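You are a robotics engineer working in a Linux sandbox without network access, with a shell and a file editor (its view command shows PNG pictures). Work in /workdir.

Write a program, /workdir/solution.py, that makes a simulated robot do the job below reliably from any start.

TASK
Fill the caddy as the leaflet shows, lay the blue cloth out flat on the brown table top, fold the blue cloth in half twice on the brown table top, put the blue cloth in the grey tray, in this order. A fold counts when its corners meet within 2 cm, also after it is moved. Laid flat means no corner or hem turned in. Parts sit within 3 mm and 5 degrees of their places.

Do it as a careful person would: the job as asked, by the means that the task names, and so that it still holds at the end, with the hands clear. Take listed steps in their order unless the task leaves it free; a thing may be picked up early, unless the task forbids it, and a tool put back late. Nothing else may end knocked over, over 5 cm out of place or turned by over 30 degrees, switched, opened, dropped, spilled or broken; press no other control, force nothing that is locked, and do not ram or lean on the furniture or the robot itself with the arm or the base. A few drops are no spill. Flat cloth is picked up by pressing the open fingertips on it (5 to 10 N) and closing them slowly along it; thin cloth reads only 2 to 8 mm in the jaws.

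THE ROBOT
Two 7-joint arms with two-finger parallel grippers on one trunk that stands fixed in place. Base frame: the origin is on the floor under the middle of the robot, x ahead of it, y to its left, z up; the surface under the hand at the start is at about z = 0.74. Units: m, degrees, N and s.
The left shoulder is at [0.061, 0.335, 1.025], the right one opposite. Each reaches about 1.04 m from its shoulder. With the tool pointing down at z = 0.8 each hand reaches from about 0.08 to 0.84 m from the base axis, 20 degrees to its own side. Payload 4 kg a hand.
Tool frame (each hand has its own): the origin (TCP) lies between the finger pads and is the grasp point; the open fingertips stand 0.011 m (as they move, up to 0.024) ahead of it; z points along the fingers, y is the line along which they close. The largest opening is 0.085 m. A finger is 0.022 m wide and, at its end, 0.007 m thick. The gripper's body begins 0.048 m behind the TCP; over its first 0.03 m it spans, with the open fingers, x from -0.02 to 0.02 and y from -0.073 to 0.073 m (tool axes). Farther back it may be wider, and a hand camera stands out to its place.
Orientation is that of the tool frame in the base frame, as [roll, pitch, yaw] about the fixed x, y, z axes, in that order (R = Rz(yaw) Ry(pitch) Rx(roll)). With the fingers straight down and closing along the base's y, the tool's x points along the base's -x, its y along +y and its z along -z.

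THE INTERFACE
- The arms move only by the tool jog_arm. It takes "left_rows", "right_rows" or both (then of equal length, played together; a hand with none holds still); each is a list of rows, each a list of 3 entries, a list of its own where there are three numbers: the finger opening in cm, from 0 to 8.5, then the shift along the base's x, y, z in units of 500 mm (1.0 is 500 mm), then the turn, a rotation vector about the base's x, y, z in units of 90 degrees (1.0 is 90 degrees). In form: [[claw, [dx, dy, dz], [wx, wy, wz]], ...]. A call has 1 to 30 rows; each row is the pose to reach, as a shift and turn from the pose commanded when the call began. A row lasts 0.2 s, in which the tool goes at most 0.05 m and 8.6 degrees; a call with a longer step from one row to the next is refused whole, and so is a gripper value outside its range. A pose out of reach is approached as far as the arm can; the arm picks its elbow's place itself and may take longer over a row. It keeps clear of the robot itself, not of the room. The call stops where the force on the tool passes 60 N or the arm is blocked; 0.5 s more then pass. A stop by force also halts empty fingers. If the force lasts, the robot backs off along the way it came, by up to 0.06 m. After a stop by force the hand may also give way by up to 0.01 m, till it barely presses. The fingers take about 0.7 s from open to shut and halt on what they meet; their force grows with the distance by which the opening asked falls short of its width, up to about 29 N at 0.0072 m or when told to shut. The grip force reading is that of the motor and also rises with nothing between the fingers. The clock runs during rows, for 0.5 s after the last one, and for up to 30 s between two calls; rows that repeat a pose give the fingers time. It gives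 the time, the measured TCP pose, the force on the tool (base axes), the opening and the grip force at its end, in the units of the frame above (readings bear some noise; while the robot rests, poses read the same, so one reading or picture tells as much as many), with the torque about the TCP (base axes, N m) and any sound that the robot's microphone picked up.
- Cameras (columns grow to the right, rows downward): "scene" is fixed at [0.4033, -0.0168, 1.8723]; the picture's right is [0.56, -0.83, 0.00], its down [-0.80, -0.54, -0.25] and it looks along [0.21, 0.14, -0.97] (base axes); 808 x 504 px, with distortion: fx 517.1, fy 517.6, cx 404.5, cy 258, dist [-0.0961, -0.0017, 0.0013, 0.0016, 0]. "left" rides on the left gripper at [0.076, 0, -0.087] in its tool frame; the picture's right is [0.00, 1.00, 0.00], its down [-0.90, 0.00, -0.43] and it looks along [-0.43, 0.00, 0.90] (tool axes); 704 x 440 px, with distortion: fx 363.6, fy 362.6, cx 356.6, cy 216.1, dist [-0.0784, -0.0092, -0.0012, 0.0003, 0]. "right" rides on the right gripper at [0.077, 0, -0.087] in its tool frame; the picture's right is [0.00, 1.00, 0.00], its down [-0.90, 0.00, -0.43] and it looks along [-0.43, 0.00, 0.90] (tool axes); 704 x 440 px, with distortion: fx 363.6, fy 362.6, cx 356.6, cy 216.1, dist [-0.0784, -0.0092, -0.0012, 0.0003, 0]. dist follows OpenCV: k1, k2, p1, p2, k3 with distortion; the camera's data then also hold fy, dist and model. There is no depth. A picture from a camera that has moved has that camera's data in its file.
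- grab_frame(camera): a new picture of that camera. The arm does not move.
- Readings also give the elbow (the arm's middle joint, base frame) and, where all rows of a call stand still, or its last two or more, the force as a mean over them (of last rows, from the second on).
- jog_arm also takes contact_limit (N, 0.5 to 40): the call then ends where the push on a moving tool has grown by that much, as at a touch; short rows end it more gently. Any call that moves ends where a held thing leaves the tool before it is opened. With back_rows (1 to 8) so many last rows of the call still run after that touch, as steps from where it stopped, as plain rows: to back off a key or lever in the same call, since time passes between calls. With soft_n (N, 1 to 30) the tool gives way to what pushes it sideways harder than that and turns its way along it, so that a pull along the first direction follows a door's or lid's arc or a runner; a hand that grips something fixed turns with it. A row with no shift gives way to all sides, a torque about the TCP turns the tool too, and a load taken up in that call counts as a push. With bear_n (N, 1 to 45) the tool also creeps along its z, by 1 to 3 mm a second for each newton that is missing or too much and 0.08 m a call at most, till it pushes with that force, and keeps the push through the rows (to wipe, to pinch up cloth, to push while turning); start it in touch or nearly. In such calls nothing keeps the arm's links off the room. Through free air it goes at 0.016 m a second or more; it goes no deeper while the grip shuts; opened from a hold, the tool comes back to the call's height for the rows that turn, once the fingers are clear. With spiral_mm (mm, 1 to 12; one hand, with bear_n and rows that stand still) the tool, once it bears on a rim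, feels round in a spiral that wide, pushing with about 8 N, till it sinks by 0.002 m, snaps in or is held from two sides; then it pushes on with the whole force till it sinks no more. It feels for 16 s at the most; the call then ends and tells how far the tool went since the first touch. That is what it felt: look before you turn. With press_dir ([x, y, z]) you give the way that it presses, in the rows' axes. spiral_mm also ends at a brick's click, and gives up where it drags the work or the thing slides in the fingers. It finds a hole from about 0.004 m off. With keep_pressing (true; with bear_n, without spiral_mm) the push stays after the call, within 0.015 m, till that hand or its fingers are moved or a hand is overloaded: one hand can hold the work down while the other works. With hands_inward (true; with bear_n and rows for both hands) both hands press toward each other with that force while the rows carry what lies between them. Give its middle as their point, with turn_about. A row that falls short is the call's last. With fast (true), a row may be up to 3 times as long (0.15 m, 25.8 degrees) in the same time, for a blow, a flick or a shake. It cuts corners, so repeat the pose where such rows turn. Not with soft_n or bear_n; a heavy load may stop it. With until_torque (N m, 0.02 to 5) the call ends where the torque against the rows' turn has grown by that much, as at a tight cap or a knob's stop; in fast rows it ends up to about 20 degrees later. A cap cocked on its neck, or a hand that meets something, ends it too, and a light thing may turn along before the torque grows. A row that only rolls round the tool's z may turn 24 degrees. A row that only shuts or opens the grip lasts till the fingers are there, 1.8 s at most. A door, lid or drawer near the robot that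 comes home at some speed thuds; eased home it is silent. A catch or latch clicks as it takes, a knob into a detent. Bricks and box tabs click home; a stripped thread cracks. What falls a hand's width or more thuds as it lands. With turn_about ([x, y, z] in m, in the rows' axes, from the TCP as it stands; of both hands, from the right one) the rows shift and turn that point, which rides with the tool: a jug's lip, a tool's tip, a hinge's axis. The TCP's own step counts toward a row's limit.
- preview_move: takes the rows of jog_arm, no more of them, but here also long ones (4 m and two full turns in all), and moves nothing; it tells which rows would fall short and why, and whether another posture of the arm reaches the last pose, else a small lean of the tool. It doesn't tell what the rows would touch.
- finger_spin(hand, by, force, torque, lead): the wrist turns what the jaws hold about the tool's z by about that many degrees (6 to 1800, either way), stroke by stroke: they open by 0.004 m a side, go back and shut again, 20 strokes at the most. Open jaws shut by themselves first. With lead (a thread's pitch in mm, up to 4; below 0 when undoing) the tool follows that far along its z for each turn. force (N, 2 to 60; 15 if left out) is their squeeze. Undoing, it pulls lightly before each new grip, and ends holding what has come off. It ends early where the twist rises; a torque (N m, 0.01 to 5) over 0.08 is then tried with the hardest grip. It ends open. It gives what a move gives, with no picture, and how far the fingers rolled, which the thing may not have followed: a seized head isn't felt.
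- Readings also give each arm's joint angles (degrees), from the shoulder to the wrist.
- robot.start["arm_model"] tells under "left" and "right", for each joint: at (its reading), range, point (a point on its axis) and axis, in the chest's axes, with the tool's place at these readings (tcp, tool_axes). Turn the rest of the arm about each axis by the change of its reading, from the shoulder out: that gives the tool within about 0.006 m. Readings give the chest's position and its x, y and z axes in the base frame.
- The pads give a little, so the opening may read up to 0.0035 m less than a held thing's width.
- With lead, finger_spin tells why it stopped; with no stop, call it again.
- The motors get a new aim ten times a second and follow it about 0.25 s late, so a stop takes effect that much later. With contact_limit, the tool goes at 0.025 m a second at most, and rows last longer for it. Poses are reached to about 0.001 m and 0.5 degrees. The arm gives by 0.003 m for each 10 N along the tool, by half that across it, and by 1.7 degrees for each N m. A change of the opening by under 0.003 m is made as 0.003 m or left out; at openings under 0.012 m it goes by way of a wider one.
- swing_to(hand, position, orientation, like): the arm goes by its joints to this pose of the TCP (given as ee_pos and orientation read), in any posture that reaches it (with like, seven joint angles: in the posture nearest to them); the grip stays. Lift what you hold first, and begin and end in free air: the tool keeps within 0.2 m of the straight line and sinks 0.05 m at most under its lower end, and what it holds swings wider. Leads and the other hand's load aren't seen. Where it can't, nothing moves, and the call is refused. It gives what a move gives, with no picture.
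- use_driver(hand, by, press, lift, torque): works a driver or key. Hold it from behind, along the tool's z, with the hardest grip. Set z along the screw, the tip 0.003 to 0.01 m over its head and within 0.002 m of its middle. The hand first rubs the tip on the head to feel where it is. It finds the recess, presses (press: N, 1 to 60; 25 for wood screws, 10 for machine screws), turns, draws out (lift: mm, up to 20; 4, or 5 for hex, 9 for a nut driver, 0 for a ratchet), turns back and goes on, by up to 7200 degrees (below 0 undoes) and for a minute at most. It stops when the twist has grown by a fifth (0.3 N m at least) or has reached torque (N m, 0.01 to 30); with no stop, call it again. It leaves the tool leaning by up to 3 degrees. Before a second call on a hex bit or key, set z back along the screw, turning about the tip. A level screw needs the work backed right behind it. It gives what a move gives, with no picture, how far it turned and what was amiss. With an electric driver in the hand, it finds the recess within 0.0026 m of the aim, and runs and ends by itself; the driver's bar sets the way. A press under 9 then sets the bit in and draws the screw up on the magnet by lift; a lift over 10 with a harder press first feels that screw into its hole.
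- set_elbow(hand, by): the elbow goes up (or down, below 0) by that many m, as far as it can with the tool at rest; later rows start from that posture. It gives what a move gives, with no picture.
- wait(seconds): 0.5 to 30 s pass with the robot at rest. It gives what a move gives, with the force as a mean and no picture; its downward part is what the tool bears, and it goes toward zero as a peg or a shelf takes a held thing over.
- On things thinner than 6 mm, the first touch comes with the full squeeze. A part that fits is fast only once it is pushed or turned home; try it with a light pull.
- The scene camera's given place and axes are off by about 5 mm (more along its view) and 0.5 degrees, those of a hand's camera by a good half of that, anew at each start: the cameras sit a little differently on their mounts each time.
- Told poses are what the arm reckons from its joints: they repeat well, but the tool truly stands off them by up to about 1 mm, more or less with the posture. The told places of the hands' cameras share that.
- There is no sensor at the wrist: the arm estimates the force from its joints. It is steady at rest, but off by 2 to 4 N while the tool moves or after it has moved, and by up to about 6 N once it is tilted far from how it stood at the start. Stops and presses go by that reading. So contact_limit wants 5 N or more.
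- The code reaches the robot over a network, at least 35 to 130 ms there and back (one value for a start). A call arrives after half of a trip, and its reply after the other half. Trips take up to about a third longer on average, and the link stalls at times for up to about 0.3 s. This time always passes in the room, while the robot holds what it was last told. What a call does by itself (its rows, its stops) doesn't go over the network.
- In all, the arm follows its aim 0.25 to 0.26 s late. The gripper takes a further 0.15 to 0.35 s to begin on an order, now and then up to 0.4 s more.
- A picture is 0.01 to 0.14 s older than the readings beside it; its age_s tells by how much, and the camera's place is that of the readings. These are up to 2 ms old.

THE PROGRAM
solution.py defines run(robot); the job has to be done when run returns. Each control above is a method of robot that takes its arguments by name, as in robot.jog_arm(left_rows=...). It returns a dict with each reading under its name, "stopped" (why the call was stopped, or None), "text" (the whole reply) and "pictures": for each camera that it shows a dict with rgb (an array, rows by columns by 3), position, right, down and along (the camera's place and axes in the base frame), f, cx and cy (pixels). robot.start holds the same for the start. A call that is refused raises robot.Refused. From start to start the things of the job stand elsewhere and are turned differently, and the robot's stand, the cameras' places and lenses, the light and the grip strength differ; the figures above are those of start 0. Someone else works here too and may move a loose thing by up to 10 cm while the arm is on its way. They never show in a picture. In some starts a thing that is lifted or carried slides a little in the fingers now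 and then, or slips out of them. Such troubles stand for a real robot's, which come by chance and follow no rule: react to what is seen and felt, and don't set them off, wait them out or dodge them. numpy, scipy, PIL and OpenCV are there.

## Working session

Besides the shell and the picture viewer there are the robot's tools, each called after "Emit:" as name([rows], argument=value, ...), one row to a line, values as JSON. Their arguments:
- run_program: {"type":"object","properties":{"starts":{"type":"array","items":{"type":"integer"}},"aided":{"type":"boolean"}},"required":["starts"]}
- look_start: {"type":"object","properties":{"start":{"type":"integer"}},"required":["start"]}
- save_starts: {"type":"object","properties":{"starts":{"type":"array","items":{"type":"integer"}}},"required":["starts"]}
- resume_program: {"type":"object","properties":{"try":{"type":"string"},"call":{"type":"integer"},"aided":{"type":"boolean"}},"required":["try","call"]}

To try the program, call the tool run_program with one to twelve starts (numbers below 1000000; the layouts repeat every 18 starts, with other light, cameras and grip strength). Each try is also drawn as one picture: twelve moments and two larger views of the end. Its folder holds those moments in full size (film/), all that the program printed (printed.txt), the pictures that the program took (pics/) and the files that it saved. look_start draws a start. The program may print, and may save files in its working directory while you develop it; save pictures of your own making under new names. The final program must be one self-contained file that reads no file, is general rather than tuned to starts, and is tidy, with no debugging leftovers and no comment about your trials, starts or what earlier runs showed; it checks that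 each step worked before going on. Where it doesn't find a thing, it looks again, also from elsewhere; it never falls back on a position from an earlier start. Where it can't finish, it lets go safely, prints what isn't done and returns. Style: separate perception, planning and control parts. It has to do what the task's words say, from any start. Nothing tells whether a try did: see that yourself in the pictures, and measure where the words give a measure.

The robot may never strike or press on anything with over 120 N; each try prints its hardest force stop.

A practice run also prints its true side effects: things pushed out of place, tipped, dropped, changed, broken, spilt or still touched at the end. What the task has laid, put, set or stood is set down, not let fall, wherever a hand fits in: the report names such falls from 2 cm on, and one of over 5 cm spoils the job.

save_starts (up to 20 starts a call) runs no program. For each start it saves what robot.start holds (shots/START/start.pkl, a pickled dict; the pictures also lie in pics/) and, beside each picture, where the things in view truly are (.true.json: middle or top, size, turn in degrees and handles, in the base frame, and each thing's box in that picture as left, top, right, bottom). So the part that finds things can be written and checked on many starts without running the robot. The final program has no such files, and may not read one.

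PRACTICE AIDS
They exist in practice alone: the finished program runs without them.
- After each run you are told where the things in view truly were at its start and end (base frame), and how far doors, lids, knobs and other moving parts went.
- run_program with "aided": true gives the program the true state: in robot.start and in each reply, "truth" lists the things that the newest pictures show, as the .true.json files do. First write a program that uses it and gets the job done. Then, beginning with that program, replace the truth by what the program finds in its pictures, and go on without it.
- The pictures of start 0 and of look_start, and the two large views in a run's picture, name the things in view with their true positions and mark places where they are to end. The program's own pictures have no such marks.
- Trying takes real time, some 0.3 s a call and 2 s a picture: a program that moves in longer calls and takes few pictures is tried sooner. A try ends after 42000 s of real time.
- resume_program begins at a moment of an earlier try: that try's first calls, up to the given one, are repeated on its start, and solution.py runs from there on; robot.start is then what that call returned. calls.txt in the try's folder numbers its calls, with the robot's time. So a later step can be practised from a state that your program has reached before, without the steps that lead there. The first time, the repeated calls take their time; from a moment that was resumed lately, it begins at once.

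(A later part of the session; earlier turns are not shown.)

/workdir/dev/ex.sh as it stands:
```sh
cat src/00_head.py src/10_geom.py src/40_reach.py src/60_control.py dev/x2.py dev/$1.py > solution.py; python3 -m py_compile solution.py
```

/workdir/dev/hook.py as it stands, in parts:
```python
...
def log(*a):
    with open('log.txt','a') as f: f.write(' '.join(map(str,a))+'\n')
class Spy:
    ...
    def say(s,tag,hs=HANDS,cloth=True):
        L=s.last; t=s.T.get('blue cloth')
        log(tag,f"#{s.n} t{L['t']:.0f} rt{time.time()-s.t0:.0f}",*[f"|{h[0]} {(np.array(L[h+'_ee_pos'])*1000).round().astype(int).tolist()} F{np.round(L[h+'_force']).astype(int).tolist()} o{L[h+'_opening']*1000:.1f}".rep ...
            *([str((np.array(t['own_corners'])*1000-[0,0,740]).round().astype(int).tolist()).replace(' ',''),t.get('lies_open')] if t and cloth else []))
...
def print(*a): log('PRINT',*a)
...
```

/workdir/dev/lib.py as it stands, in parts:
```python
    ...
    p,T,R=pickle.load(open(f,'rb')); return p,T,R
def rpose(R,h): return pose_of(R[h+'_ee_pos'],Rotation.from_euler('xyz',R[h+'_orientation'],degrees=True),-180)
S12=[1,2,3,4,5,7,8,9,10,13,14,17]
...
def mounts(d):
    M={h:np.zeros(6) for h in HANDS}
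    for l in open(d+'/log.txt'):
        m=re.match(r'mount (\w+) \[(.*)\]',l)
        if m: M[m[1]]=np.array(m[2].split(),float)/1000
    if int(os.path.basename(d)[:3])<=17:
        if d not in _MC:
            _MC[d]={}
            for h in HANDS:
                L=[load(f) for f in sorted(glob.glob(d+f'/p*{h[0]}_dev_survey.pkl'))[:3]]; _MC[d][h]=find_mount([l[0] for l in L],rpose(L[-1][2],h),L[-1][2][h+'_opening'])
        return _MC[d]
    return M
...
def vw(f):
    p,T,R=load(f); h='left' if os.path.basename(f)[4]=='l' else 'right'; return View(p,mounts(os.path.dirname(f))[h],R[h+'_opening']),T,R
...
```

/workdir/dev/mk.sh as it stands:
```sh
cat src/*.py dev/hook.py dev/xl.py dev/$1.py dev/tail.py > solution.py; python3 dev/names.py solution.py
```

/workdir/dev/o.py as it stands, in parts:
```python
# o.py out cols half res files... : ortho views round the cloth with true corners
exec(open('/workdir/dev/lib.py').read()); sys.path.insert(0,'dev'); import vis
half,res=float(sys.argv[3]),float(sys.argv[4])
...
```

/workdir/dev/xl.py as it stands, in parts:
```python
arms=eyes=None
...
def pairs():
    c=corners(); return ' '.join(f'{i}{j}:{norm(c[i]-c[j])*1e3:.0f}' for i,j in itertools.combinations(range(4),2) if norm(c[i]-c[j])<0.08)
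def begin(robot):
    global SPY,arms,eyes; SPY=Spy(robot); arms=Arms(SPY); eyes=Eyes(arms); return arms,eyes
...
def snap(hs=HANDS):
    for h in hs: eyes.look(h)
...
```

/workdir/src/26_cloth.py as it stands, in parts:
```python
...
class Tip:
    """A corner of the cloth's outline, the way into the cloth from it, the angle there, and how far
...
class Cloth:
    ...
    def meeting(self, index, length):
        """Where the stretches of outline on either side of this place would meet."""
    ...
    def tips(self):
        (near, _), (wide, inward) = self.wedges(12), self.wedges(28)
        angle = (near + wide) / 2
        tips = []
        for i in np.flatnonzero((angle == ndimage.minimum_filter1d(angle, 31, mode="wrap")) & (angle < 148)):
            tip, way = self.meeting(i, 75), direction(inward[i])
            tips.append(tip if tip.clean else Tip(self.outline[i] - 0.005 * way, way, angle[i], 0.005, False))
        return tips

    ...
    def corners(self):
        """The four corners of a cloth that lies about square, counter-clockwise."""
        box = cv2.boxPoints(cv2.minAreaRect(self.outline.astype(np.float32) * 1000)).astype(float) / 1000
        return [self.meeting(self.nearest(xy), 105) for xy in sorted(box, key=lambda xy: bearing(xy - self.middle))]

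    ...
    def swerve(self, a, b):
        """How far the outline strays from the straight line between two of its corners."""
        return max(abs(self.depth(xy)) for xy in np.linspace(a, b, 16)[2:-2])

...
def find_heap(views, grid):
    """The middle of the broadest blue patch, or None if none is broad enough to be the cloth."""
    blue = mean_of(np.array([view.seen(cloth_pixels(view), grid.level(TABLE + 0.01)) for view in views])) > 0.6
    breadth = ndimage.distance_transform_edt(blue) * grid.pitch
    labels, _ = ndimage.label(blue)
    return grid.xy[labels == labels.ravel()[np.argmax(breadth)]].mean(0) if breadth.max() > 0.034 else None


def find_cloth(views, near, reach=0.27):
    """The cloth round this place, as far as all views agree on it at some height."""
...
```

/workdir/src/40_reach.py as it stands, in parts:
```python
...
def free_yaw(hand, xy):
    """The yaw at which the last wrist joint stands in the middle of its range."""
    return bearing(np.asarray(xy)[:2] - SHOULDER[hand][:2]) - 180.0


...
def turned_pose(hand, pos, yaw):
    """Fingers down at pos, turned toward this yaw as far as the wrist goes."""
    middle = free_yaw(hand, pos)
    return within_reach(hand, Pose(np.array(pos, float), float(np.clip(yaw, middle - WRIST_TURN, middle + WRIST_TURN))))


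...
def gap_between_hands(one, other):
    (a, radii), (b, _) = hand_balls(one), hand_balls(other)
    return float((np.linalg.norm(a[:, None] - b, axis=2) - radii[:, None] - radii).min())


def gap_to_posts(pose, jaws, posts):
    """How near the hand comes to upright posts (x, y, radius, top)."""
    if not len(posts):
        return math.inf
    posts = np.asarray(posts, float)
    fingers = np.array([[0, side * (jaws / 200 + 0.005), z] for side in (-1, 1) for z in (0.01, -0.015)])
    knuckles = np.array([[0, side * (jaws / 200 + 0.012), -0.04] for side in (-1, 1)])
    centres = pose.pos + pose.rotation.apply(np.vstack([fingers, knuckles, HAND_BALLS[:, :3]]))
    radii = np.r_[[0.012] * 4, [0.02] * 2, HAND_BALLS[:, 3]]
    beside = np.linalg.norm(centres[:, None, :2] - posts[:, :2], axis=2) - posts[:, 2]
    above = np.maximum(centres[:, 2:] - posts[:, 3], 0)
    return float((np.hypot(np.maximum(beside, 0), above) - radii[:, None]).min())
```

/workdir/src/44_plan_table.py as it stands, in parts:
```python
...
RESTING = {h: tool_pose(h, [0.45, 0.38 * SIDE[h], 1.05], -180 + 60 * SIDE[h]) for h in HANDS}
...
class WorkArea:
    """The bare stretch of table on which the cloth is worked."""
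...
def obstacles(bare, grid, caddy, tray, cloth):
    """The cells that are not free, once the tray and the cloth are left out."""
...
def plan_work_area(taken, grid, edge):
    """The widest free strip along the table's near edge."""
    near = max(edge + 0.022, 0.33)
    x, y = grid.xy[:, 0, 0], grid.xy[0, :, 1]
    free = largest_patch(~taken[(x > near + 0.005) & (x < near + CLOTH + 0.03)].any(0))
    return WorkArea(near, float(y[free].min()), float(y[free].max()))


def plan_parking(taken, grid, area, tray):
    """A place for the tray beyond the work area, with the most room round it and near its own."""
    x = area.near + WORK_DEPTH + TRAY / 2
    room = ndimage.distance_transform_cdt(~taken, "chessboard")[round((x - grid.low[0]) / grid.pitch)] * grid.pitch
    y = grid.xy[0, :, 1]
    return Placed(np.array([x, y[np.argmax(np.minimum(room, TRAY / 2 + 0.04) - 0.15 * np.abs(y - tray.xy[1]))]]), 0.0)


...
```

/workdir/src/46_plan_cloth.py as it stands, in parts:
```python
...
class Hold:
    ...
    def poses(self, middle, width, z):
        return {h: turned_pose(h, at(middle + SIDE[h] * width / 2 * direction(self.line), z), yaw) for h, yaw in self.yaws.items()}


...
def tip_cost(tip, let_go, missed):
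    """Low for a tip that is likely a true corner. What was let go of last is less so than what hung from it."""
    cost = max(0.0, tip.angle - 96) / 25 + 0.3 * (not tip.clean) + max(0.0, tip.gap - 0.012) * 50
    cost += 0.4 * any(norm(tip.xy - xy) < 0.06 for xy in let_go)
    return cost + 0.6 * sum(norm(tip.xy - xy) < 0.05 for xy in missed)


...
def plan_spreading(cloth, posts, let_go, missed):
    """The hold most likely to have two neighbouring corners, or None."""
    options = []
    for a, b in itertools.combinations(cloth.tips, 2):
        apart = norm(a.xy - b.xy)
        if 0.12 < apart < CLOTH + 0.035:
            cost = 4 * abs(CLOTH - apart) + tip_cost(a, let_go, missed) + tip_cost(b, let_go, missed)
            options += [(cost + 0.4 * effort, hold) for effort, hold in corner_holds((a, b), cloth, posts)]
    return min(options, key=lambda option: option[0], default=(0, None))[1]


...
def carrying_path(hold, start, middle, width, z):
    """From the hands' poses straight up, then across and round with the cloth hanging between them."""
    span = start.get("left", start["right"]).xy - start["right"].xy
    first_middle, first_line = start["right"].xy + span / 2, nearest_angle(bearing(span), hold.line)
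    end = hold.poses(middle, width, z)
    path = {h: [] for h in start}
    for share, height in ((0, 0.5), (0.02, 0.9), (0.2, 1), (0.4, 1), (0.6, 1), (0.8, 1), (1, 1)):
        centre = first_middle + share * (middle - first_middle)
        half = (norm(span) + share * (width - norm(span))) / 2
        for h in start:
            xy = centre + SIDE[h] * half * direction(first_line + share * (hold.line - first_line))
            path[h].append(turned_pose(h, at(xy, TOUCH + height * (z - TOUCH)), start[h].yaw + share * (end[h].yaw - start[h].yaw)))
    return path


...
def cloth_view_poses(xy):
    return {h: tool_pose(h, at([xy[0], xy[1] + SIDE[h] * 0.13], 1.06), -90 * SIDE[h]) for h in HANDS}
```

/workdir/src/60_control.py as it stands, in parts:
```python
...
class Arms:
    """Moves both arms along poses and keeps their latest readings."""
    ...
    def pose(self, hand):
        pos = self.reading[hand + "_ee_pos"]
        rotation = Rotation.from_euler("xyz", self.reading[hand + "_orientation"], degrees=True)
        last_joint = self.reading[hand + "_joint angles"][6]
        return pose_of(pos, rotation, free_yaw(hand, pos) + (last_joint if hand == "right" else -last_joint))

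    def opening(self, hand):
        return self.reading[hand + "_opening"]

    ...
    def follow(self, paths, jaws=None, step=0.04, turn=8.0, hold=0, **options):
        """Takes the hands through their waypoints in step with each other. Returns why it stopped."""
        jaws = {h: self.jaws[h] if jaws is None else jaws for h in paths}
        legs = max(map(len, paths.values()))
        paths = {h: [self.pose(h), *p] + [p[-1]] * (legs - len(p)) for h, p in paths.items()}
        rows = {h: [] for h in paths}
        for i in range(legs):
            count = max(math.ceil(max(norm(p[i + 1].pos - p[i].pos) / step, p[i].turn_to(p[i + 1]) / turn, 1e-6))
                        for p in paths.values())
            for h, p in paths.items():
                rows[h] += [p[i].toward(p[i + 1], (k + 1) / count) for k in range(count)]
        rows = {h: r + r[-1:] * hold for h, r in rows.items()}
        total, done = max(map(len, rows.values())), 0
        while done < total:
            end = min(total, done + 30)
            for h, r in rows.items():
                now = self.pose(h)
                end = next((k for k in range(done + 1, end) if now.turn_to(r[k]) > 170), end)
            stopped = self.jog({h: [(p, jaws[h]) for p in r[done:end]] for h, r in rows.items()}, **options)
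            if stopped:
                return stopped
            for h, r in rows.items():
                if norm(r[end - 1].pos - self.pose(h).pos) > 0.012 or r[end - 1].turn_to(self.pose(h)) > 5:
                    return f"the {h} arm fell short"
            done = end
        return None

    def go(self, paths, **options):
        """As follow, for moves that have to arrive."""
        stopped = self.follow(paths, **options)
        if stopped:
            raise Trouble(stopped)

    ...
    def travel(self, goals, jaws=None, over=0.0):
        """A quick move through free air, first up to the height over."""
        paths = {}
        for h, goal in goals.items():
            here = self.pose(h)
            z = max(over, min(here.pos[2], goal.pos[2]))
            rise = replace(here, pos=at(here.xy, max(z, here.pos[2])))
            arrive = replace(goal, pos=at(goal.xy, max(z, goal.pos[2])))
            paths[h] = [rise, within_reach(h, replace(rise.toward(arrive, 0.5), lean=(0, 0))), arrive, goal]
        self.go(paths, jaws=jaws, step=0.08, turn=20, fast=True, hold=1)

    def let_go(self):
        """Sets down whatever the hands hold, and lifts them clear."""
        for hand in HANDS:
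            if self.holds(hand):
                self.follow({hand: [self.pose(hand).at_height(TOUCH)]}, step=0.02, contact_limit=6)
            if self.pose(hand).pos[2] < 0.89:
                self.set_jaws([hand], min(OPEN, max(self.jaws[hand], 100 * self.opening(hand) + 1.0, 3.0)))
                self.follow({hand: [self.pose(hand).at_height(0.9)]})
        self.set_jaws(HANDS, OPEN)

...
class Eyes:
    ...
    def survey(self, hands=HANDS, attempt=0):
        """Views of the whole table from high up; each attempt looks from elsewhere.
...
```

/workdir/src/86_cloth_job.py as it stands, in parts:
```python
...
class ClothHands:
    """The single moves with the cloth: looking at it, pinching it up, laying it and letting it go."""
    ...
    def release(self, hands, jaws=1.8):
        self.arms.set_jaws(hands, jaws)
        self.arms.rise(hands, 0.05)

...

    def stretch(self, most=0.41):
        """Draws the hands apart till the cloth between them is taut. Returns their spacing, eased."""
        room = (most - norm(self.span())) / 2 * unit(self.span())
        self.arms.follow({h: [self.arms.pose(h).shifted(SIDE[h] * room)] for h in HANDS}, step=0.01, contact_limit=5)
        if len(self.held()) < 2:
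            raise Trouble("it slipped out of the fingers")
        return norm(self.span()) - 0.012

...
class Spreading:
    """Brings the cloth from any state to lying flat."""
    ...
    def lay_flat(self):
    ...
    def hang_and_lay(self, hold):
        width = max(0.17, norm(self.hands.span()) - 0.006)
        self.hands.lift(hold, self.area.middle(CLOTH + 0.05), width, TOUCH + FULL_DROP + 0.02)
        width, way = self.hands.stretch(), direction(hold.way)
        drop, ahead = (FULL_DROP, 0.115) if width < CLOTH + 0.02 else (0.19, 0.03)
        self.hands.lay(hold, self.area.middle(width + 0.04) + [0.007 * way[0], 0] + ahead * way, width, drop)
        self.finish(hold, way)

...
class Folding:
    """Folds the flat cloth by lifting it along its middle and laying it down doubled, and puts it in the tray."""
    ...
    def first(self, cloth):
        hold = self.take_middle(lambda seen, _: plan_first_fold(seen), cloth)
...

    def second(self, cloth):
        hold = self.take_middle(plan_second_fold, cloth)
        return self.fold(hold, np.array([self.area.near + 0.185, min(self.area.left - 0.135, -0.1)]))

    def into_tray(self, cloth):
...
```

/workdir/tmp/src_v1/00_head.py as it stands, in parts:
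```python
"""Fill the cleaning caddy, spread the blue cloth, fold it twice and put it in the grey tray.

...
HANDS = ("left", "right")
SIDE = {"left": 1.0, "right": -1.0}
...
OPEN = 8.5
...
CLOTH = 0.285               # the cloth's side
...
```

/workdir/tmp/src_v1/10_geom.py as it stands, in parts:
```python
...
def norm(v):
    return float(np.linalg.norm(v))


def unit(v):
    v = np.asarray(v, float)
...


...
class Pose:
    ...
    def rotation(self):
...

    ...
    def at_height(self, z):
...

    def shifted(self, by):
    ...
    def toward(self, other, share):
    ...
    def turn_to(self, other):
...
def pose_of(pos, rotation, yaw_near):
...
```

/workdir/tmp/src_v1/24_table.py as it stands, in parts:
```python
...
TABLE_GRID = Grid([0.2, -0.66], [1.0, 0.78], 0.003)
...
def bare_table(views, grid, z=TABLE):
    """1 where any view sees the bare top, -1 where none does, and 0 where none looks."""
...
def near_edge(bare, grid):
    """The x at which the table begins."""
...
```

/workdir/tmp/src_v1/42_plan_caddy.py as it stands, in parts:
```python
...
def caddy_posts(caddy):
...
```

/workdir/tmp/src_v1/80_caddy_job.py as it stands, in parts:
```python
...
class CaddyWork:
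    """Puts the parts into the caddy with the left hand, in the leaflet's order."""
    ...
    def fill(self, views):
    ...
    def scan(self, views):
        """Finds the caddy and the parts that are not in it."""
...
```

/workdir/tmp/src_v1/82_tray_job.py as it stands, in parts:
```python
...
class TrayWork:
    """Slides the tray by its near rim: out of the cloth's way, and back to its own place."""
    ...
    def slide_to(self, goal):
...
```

View /workdir/tmp/a.png

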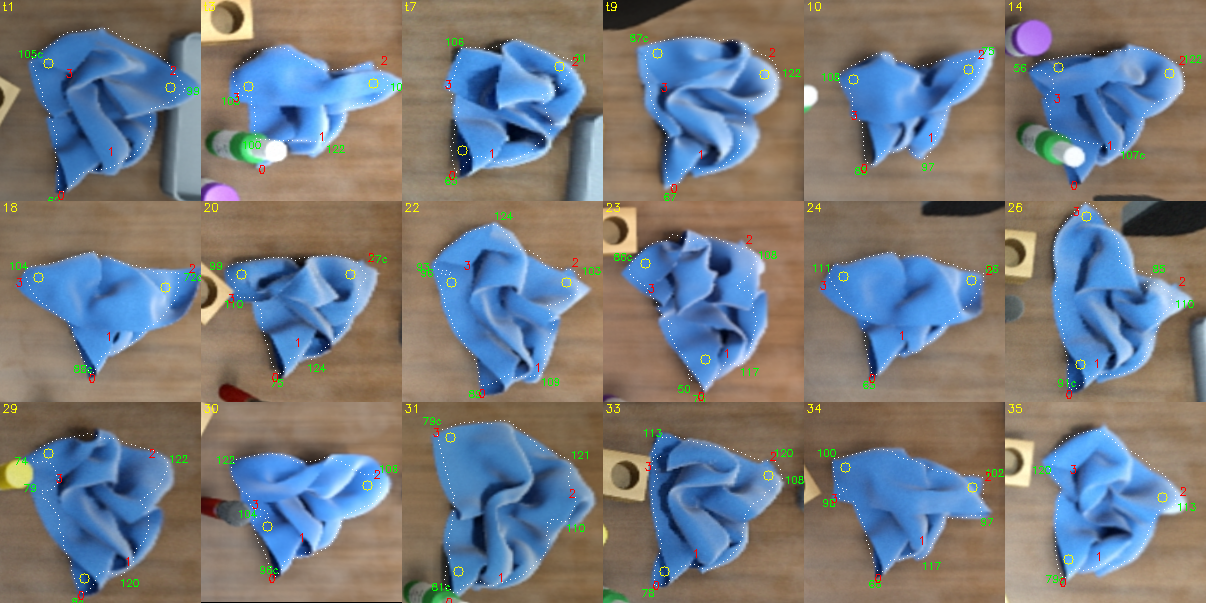

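```bash
cd /workdir; python3 - <<'E'
s=open('src/26_cloth.py').read()
s=s.replace("tips.append(tip if tip.clean else Tip(","tips.append(tip if tip.clean and self.share > 0.33 else Tip(")
open('src/26_cloth.py','w').write(s)
s=open('src/46_plan_cloth.py').read()
s=s.replace("cost = max(0.0, tip.angle - 96) / 25 + 0.3 * (not tip.clean) + max(0.0, tip.gap - 0.012) * 50",
"cost = max(0.0, tip.angle - 100) / 40 + (0.0 if tip.clean else max(0.1, (tip.angle - 50) / 60)) + max(0.0, tip.gap - 0.012) * 50")
s=s.replace('''        if 0.12 < apart < CLOTH + 0.035:
            cost = 4 * abs(CLOTH - apart) + tip_cost(a, let_go, missed) + tip_cost(b, let_go, missed)
            options += [(cost + 0.4 * effort, hold)''','''        if 0.12 < apart < 1.5 * CLOTH:
            cost = 4 * abs(CLOTH - apart) + 0.6 * (apart > CLOTH + 0.035) + tip_cost(a, let_go, missed) + tip_cost(b, let_go, missed)
            options += [(cost + 0.3 * effort, hold)''')
open('src/46_plan_cloth.py','w').write(s)
s=open('src/86_cloth_job.py').read()
s=s.replace("def stretch(self, most=0.41)","def stretch(self, most=0.43)")
open('src/86_cloth_job.py','w').write(s)
E
cat > dev/h0.py <<'E'
MOST=9
def metrics(c): return f"share {c.share:.2f}"+(' TRI' if c.triangle else '')+(f" L{(c.lengths*1e3).round().astype(int).tolist()} g{[(round(k.gap*1e3),round(k.angle)) for k in c.corners]} sw{[round(c.swerve(*s)*1e3) for s in c.sides]}".replace(' ','').replace(']','] ') if all(k.gap<.04 and abs(k.angle-90)<25 for k in c.corners) else '')
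_look=ClothHands.look
def look(self): c=_look(self); SPY.say('LOOK '+metrics(c)+' '+pairs(),[]); return c
ClothHands.look=look
def rel(h):
    c=corners(); p=arms.pose(h); d=np.linalg.norm(c-p.pos,axis=1); k=int(np.argmin(d))
    return f"{h[0]}:c{k}{(p.rotation.inv().apply(c[k]-p.pos)*1e3).round().astype(int).tolist()}o{arms.opening(h)*1e3:.1f}y{p.yaw:.0f}".replace(' ','')
def after(cls,name,pics=False):
    f=getattr(cls,name)
    def g(self,*a,**k):
        r=f(self,*a,**k); hs=[h for h in HANDS if arms.jaws[h]==0]
        log(' ',name,f'#{SPY.n}',f'{r:.3f}' if isinstance(r,float) else '',*[rel(h) for h in hs],pairs())
        if pics: snap(hs)
        return r
    setattr(cls,name,g)
after(ClothHands,'take',True); after(ClothHands,'stretch'); after(ClothHands,'lay',True)
def setup(robot,with_caddy=True):
    begin(robot); arms.jaws={h:OPEN for h in HANDS}
    views=eyes.survey(); arms.travel({'right':RESTING['right']})
    work=CaddyWork(arms,eyes)
    if with_caddy: work.fill(views); views=eyes.survey(); SPY.say('caddy done',[],False)
    else: work.scan(views)
    tray=TrayWork(arms,eyes,views); bare=bare_table(views,TABLE_GRID); c=find_heap(views,TABLE_GRID)
    cloth=find_cloth(views,c); taken=obstacles(bare,TABLE_GRID,work.caddy,tray.place,cloth); area=plan_work_area(taken,TABLE_GRID,near_edge(bare,TABLE_GRID))
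    log(area); tray.slide_to(plan_parking(taken,TABLE_GRID,area,tray.place))
    return ClothHands(arms,eyes,area,c),work.posts()+caddy_posts(work.caddy),tray
E
cat dev/h0.py > dev/h1.py; cat >> dev/h1.py <<'E'
def run(robot):
    v=int(abs(robot.start['left_ee_pos'][0])*1e4+abs(robot.start['right_ee_pos'][1])*1e4)%4; log('variant first',['two','one'][v%2],'release',['slide','plain'][v//2])
    hands,posts,tray=setup(robot); S=Spreading(hands,posts); S.poor=3*(v%2)
    if v//2: S.finish=lambda hold,way: hands.release(HANDS,3.0)
    try: cloth=S.lay_flat()
    except Trouble as e:
        log('NOT FLAT',e); cloth=hands.look()
        if cloth.share<.9: return
    F=Folding(hands,tray); cloth=F.first(cloth); cloth=F.second(cloth); F.into_tray(cloth); tray.slide_to(tray.home); SPY.say('END '+pairs(),[])
E
sed -i 's/^MOST=9/MOST=7/' dev/h1.py; sh dev/mk.sh h1; python3 tmp/t.py
```

```text
(no output)
```

View /workdir/tmp/a.png

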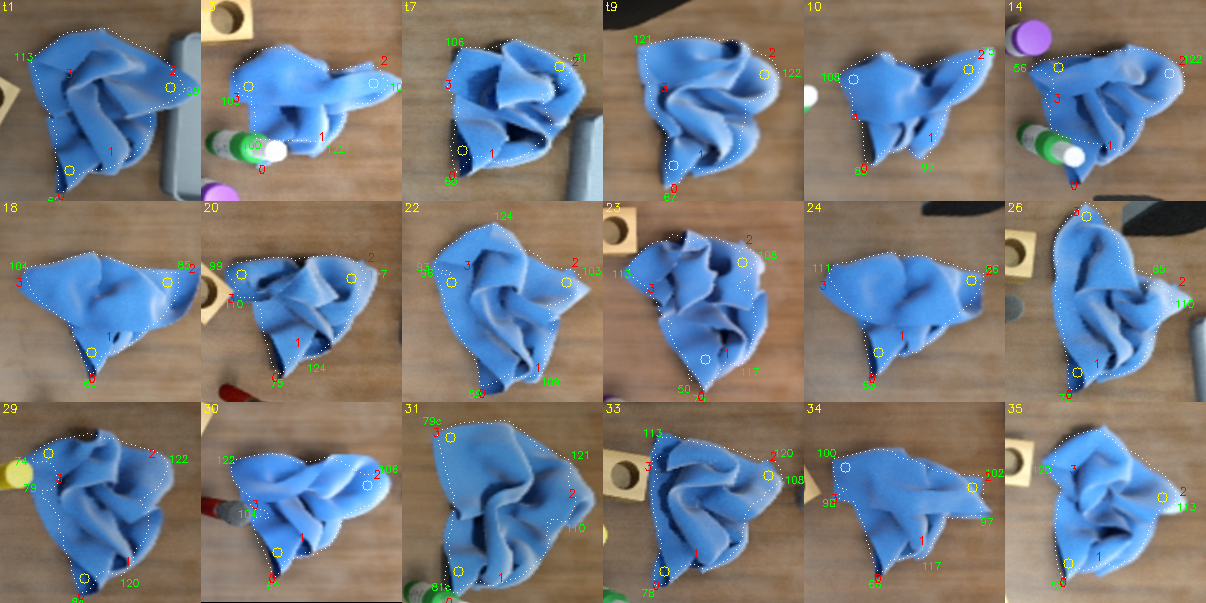

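```bash
cd /workdir; cat > dev/mock.py <<'E'
exec(open('/workdir/dev/lib.py').read())
for _f in sorted(glob.glob('/workdir/src/[6-9]*.py')): exec(compile(open(_f).read(),_f,'exec'))
MOST=globals().get('MOST',8)
class Mock:
    class Refused(Exception): pass
    def __init__(s):
        s.P={h:RESTING[h] for h in HANDS}; s.o={h:.085 for h in HANDS}; s.t=0; s.start=s.read(); s.lean=0
    def read(s,stopped=None):
        r={'stopped':stopped,'t':s.t}
        for h,p in s.P.items():
            j=(p.yaw-free_yaw(h,p.pos))*(1 if h=='right' else -1)
            r.update({h+'_ee_pos':p.pos.copy(),h+'_orientation':p.rotation.as_euler('xyz',degrees=True),h+'_joint angles':[0]*6+[j],h+'_opening':s.o[h],h+'_force':[0,0,0]})
        return r
    def jog_arm(s,left_rows=None,right_rows=None,fast=False,contact_limit=None,**k):
        R={h:r for h,r in(('left',left_rows),('right',right_rows)) if r}; base=dict(s.P); n=len(list(R.values())[0]); assert n<=30 and all(len(r)==n for r in R.values())
        for i in range(n):
            for h,r in R.items():
                c,d,w=r[i]; assert 0<=c<=8.5; b=base[h]; q=pose_of(b.pos+np.array(d)*.5,Rotation.from_rotvec(np.array(w)*90,degrees=True)*b.rotation,s.P[h].yaw); f=3 if fast else 1
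                assert norm(q.pos-s.P[h].pos)<=.05*f and (q.rotation*s.P[h].rotation.inv()).magnitude()<=math.radians(8.6*f),(h,i,q,s.P[h])
                s.P[h]=q; s.o[h]=max(c/100,.002); s.lean=max(s.lean,norm(q.lean))
                if abs(q.yaw-free_yaw(h,q.pos))>153: print('   yaw limit',h,q.pos,q.yaw)
            s.t+=.2
            if gap_between_hands(*s.P.values())<0.004: print('   hands near',s.P)
            if contact_limit==5 and norm(s.P['left'].xy-s.P['right'].xy)>getattr(s,'taut',.27): s.t+=.5; return s.read('force')
        s.t+=.5; return s.read()
def stored(a):
    b=a.replace('l_','r_'); n=int(a.split('/p')[-1][:3]); b=b.replace(f'/p{n:03d}',f'/p{n+1:03d}'); (va,T,_),(vb,T,_)=vw(a),vw(b); return find_cloth([va,vb],T['blue cloth']['centre'][:2])
E
cat > tmp/t.py <<'E'
exec(open('/workdir/dev/mock.py').read())
mounts=lambda d:{h:np.zeros(6) for h in HANDS}
seq=[stored(f'runs/{p}l_look.pkl') for p in('016_start7/p018','016_start7/p031','016_start7/p041','016_start9/p018','016_start3/p081','016_start7/p056','016_start7/p069','021_start17/p002','021_start17/p018','027_start17/p011','027_start17/p011','027_start17/p011')]
for area in(WorkArea(.33,-.5,.02),WorkArea(.363,-.29,.22)):
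  for poor in(0,3):
    R=Mock(); arms=Arms(R); H=ClothHands(arms,None,area,[.5,0]); it=iter(seq)
    def look(): c=next(it); arms.travel(cloth_view_poses(c.middle),OPEN,over=.9); print(f' t{R.t:.0f} lean{R.lean:.0f}',end=''); R.lean=0; return c
    H.look=look; S=Spreading(H,[]); S.poor=poor; c=S.lay_flat()
    class Tr:
        def slide_to(s,g): s.place=g
    F=Folding(H,Tr()); c=F.first(c); c=F.second(c); F.into_tray(c); print()
E
python3 tmp/t.py 2>&1 | cut -c1-250 | tail -30
```

```text
 t2 lean1 t31 lean25 t47 lean22 t75 lean40 t103 lean25 t129 lean1 t151 lean40 t174 lean25 t194 lean19   hands near {'left': Pose(pos=array([ 0.32, -0.06,  0.91]), yaw=np.float64(-90.0), lean=(np.float64(0.0), np.float64(0.0))), 'right': Pose(pos=arra
   hands near {'left': Pose(pos=array([ 0.32, -0.06,  0.91]), yaw=np.float64(-90.0), lean=(np.float64(0.0), np.float64(0.0))), 'right': Pose(pos=array([ 0.32, -0.17,  0.91]), yaw=np.float64(-270.0), lean=(np.float64(-1.6874444539505757), np.float64(-
 t210 lean8 t211 lean8 t228 lean12
 t2 lean1 t29 lean14 t45 lean22 t72 lean40 t101 lean25 t127 lean25 t152 lean1 t176 lean25 t195 lean19   hands near {'left': Pose(pos=array([ 0.32, -0.06,  0.91]), yaw=np.float64(-90.0), lean=(np.float64(0.0), np.float64(0.0))), 'right': Pose(pos=arra
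   hands near {'left': Pose(pos=array([ 0.32, -0.06,  0.91]), yaw=np.float64(-90.0), lean=(np.float64(0.0), np.float64(0.0))), 'right': Pose(pos=array([ 0.32, -0.17,  0.91]), yaw=np.float64(-270.0), lean=(np.float64(-1.6874444539505757), np.float64(-
 t211 lean8 t213 lean8 t229 lean12
 t2 lean1   yaw limit left [0.52 0.1  1.05] -361.06351098715004
   yaw limit left [0.54 0.1  1.05] -359.353283218843
 t31 lean15 t47 lean22 t73 lean17   hands near {'left': Pose(pos=array([0.64, 0.01, 0.96]), yaw=np.float64(-109.9323527728755), lean=(np.float64(0.0), np.float64(-0.0))), 'right': Pose(pos=array([ 0.55, -0.11,  0.96]), yaw=np.float64(-118.78514665577
   hands near {'left': Pose(pos=array([0.64, 0.01, 0.95]), yaw=np.float64(-112.42389686948496), lean=(np.float64(0.0), np.float64(-0.0))), 'right': Pose(pos=array([ 0.55, -0.1 ,  0.95]), yaw=np.float64(-99.88328998774838), lean=(np.float64(0.0), np.f
   hands near {'left': Pose(pos=array([ 0.65, -0.02,  0.98]), yaw=np.float64(-124.0840426009938), lean=(np.float64(5.433273913501123), np.float64(-3.254326981632063))), 'right': Pose(pos=array([ 0.52, -0.04,  0.98]), yaw=np.float64(-5.410373520675705
   hands near {'left': Pose(pos=array([ 0.65, -0.02,  1.02]), yaw=np.float64(-123.68525522522461), lean=(np.float64(7.721185262444316), np.float64(-4.62420783951304))), 'right': Pose(pos=array([ 0.52, -0.04,  1.02]), yaw=np.float64(-5.428556957209253
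   hands near {'left': Pose(pos=array([ 0.64, -0.01,  1.03]), yaw=np.float64(-118.30162565234016), lean=(np.float64(7.306355339630789), np.float64(-4.343536753334861))), 'right': Pose(pos=array([ 0.52, -0.05,  1.03]), yaw=np.float64(-5.67403335041194
   yaw limit right [ 0.52 -0.18  1.05] -8.10152212763873
   yaw limit right [ 0.52 -0.19  1.05] -8.10152212763873
   yaw limit right [ 0.54 -0.19  1.05] -9.43555975586932
   yaw limit right [ 0.57 -0.19  1.05] -10.76959738409991
 t102 lean15 t127 lean1 t149 lean18 t173 lean15 t193 lean16 t209 lean8 t210 lean8 t227 lean12
 t2 lean1 t28 lean14 t44 lean22 t71 lean17   hands near {'left': Pose(pos=array([0.64, 0.01, 0.96]), yaw=np.float64(-109.9323527728755), lean=(np.float64(0.0), np.float64(-0.0))), 'right': Pose(pos=array([ 0.55, -0.11,  0.96]), yaw=np.float64(-118.78
   hands near {'left': Pose(pos=array([0.64, 0.01, 0.95]), yaw=np.float64(-112.42389686948496), lean=(np.float64(0.0), np.float64(-0.0))), 'right': Pose(pos=array([ 0.55, -0.1 ,  0.95]), yaw=np.float64(-99.88328998774838), lean=(np.float64(0.0), np.f
   hands near {'left': Pose(pos=array([ 0.65, -0.02,  0.98]), yaw=np.float64(-124.0840426009938), lean=(np.float64(5.433273913501123), np.float64(-3.254326981632063))), 'right': Pose(pos=array([ 0.52, -0.04,  0.98]), yaw=np.float64(-5.410373520675705
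   hands near {'left': Pose(pos=array([ 0.65, -0.02,  1.02]), yaw=np.float64(-123.68525522522461), lean=(np.float64(7.721185262444316), np.float64(-4.62420783951304))), 'right': Pose(pos=array([ 0.52, -0.04,  1.02]), yaw=np.float64(-5.428556957209253
   hands near {'left': Pose(pos=array([ 0.64, -0.01,  1.03]), yaw=np.float64(-118.30162565234016), lean=(np.float64(7.306355339630789), np.float64(-4.343536753334861))), 'right': Pose(pos=array([ 0.52, -0.05,  1.03]), yaw=np.float64(-5.67403335041194
   yaw limit right [ 0.52 -0.18  1.05] -8.10152212763873
   yaw limit right [ 0.52 -0.19  1.05] -8.10152212763873
   yaw limit right [ 0.54 -0.19  1.05] -9.43555975586932
   yaw limit right [ 0.57 -0.19  1.05] -10.76959738409991
 t99 lean15 t125 lean22 t150 lean1 t175 lean15 t194 lean16 t210 lean8 t212 lean8 t228 lean12
```

```bash
cd /workdir; python3 - <<'E'
s=open('src/60_control.py').read()
a=s.index('        paths = {}\n        for h, goal in goals.items():'); b=s.index('    def let_go')
s=s[:a]+'''        self.go(travel_paths({h: self.pose(h) for h in goals}, goals, over), jaws=jaws, step=0.08, turn=20, fast=True, hold=1)

'''+s[b:]
open('src/60_control.py','w').write(s)
s=open('src/40_reach.py').read()
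s=s.replace('def gap_to_posts','''def kept_apart(poses, least=0.26):
    """The poses, moved apart if need be, so that two hands can turn without their cameras meeting."""
    span = poses["left"].xy - poses["right"].xy if len(poses) == 2 else [least, 0]
    extra = max(0.0, least - norm(span)) / 2 * unit(span)
    return {h: turned_pose(h, pose.shifted(SIDE[h] * extra).pos, pose.yaw) if extra.any() else pose for h, pose in poses.items()}


def travel_paths(starts, goals, over):
    """Up to the height over, across and down to the goals."""
    rise = {h: p.at_height(max(over, p.pos[2])) for h, p in starts.items()}
    arrive = {h: p.at_height(max(over, p.pos[2])) for h, p in goals.items()}
    halfway = {h: rise[h].toward(arrive[h], 0.5) for h in goals}
    halfway = {h: turned_pose(h, p.pos, p.yaw) for h, p in halfway.items()}
    return {h: [stage[h] for stage in (rise, kept_apart(rise), kept_apart(halfway), kept_apart(arrive), arrive, goals)] for h in goals}


def gap_to_posts''')
open('src/40_reach.py','w').write(s)
s=open('src/60_control.py').read()
s=s.replace('''            count = max(math.ceil(max(norm(p[i + 1].pos - p[i].pos) / step, p[i].turn_to(p[i + 1]) / turn, 1e-6))
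                        for p in paths.values())
''','''            length = max(max(norm(p[i + 1].pos - p[i].pos) / step, p[i].turn_to(p[i + 1]) / turn) for p in paths.values())
            count = math.ceil(max(length, 1e-6 * (i == 0)))
''')
open('src/60_control.py','w').write(s)
s=open('src/86_cloth_job.py').read()
s=s.replace('''        self.arms.follow({h: [self.arms.pose(h).shifted(SIDE[h] * room)] for h in HANDS}, step=0.01, contact_limit=5)
''','''        goals = {h: self.arms.pose(h).shifted(SIDE[h] * room) for h in HANDS}
        self.arms.follow({h: [turned_pose(h, goal.pos, goal.yaw)] for h, goal in goals.items()}, step=0.01, contact_limit=5)
''')
s=s.replace("np.array([self.area.near + 0.185, min(","np.array([max(self.area.near + 0.185, 0.535), min(")
open('src/86_cloth_job.py','w').write(s)
E
python3 tmp/t.py 2>&1 | cut -c1-200 | tail -30
```

```text
 t2 lean1 t31 lean25 t47 lean22 t74 lean40 t103 lean25 t128 lean1 t150 lean40 t174 lean25 t193 lean19 t209 lean8 t210 lean8 t227 lean12
 t2 lean1 t29 lean14 t45 lean22 t72 lean40 t100 lean25 t126 lean25 t152 lean1 t175 lean25 t195 lean19 t210 lean8 t212 lean8 t228 lean12
 t2 lean1 t30 lean15 t46 lean22 t73 lean17   hands near {'left': Pose(pos=array([ 0.65, -0.02,  0.98]), yaw=np.float64(-124.0840426009938), lean=(np.float64(5.433273913501123), np.float64(-3.254326981
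   hands near {'left': Pose(pos=array([ 0.65, -0.02,  1.02]), yaw=np.float64(-123.68525522522461), lean=(np.float64(7.721185262444316), np.float64(-4.62420783951304))), 'right': Pose(pos=array([ 0.52,
   hands near {'left': Pose(pos=array([ 0.64, -0.01,  1.03]), yaw=np.float64(-118.30162565234016), lean=(np.float64(7.306355339630789), np.float64(-4.343536753334861))), 'right': Pose(pos=array([ 0.52
 t101 lean15 t127 lean2 t149 lean18 t173 lean15 t192 lean16 t208 lean8 t209 lean8 t226 lean12
 t2 lean1 t28 lean14 t44 lean22 t70 lean17   hands near {'left': Pose(pos=array([ 0.65, -0.02,  0.98]), yaw=np.float64(-124.0840426009938), lean=(np.float64(5.433273913501123), np.float64(-3.254326981
   hands near {'left': Pose(pos=array([ 0.65, -0.02,  1.02]), yaw=np.float64(-123.68525522522461), lean=(np.float64(7.721185262444316), np.float64(-4.62420783951304))), 'right': Pose(pos=array([ 0.52,
   hands near {'left': Pose(pos=array([ 0.64, -0.01,  1.03]), yaw=np.float64(-118.30162565234016), lean=(np.float64(7.306355339630789), np.float64(-4.343536753334861))), 'right': Pose(pos=array([ 0.52
 t98 lean15 t125 lean22 t150 lean2 t174 lean15 t194 lean16 t210 lean8 t211 lean8 t228 lean12
```

```bash
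cd /workdir; sed -i 's/half = (norm(span) + share \* (width - norm(span))) \/ 2/half = (norm(span) + min(1, 5 * share) * (width - norm(span))) \/ 2/' src/46_plan_cloth.py; sed -i 's/width = max(0.17, norm/width = max(0.185, norm/' src/86_cloth_job.py; python3 tmp/t.py 2>&1 | cut -c1-150 | tail; sh dev/mk.sh h1
```

```text
 t2 lean1 t31 lean25 t47 lean22 t71 lean40 t99 lean25 t125 lean1 t147 lean40 t170 lean25 t190 lean19 t206 lean8 t207 lean8 t224 lean12
 t2 lean1 t29 lean14 t45 lean22 t72 lean40 t100 lean25 t126 lean25 t151 lean1 t175 lean25 t194 lean19 t210 lean8 t211 lean8 t228 lean12
 t2 lean1 t30 lean15 t46 lean22 t73 lean17   hands near {'left': Pose(pos=array([ 0.65, -0.02,  0.98]), yaw=np.float64(-124.07517073896392), lean=(np.
   hands near {'left': Pose(pos=array([ 0.65, -0.02,  1.02]), yaw=np.float64(-123.67194743217979), lean=(np.float64(7.732053538165026), np.float64(-4.
 t101 lean15 t126 lean2 t148 lean18 t172 lean15 t192 lean16 t208 lean8 t209 lean8 t226 lean12
 t2 lean1 t28 lean14 t44 lean22 t70 lean17   hands near {'left': Pose(pos=array([ 0.65, -0.02,  0.98]), yaw=np.float64(-124.07517073896392), lean=(np.
   hands near {'left': Pose(pos=array([ 0.65, -0.02,  1.02]), yaw=np.float64(-123.67194743217979), lean=(np.float64(7.732053538165026), np.float64(-4.
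 t98 lean15 t124 lean22 t150 lean2 t174 lean15 t194 lean16 t209 lean8 t211 lean8 t227 lean12
```

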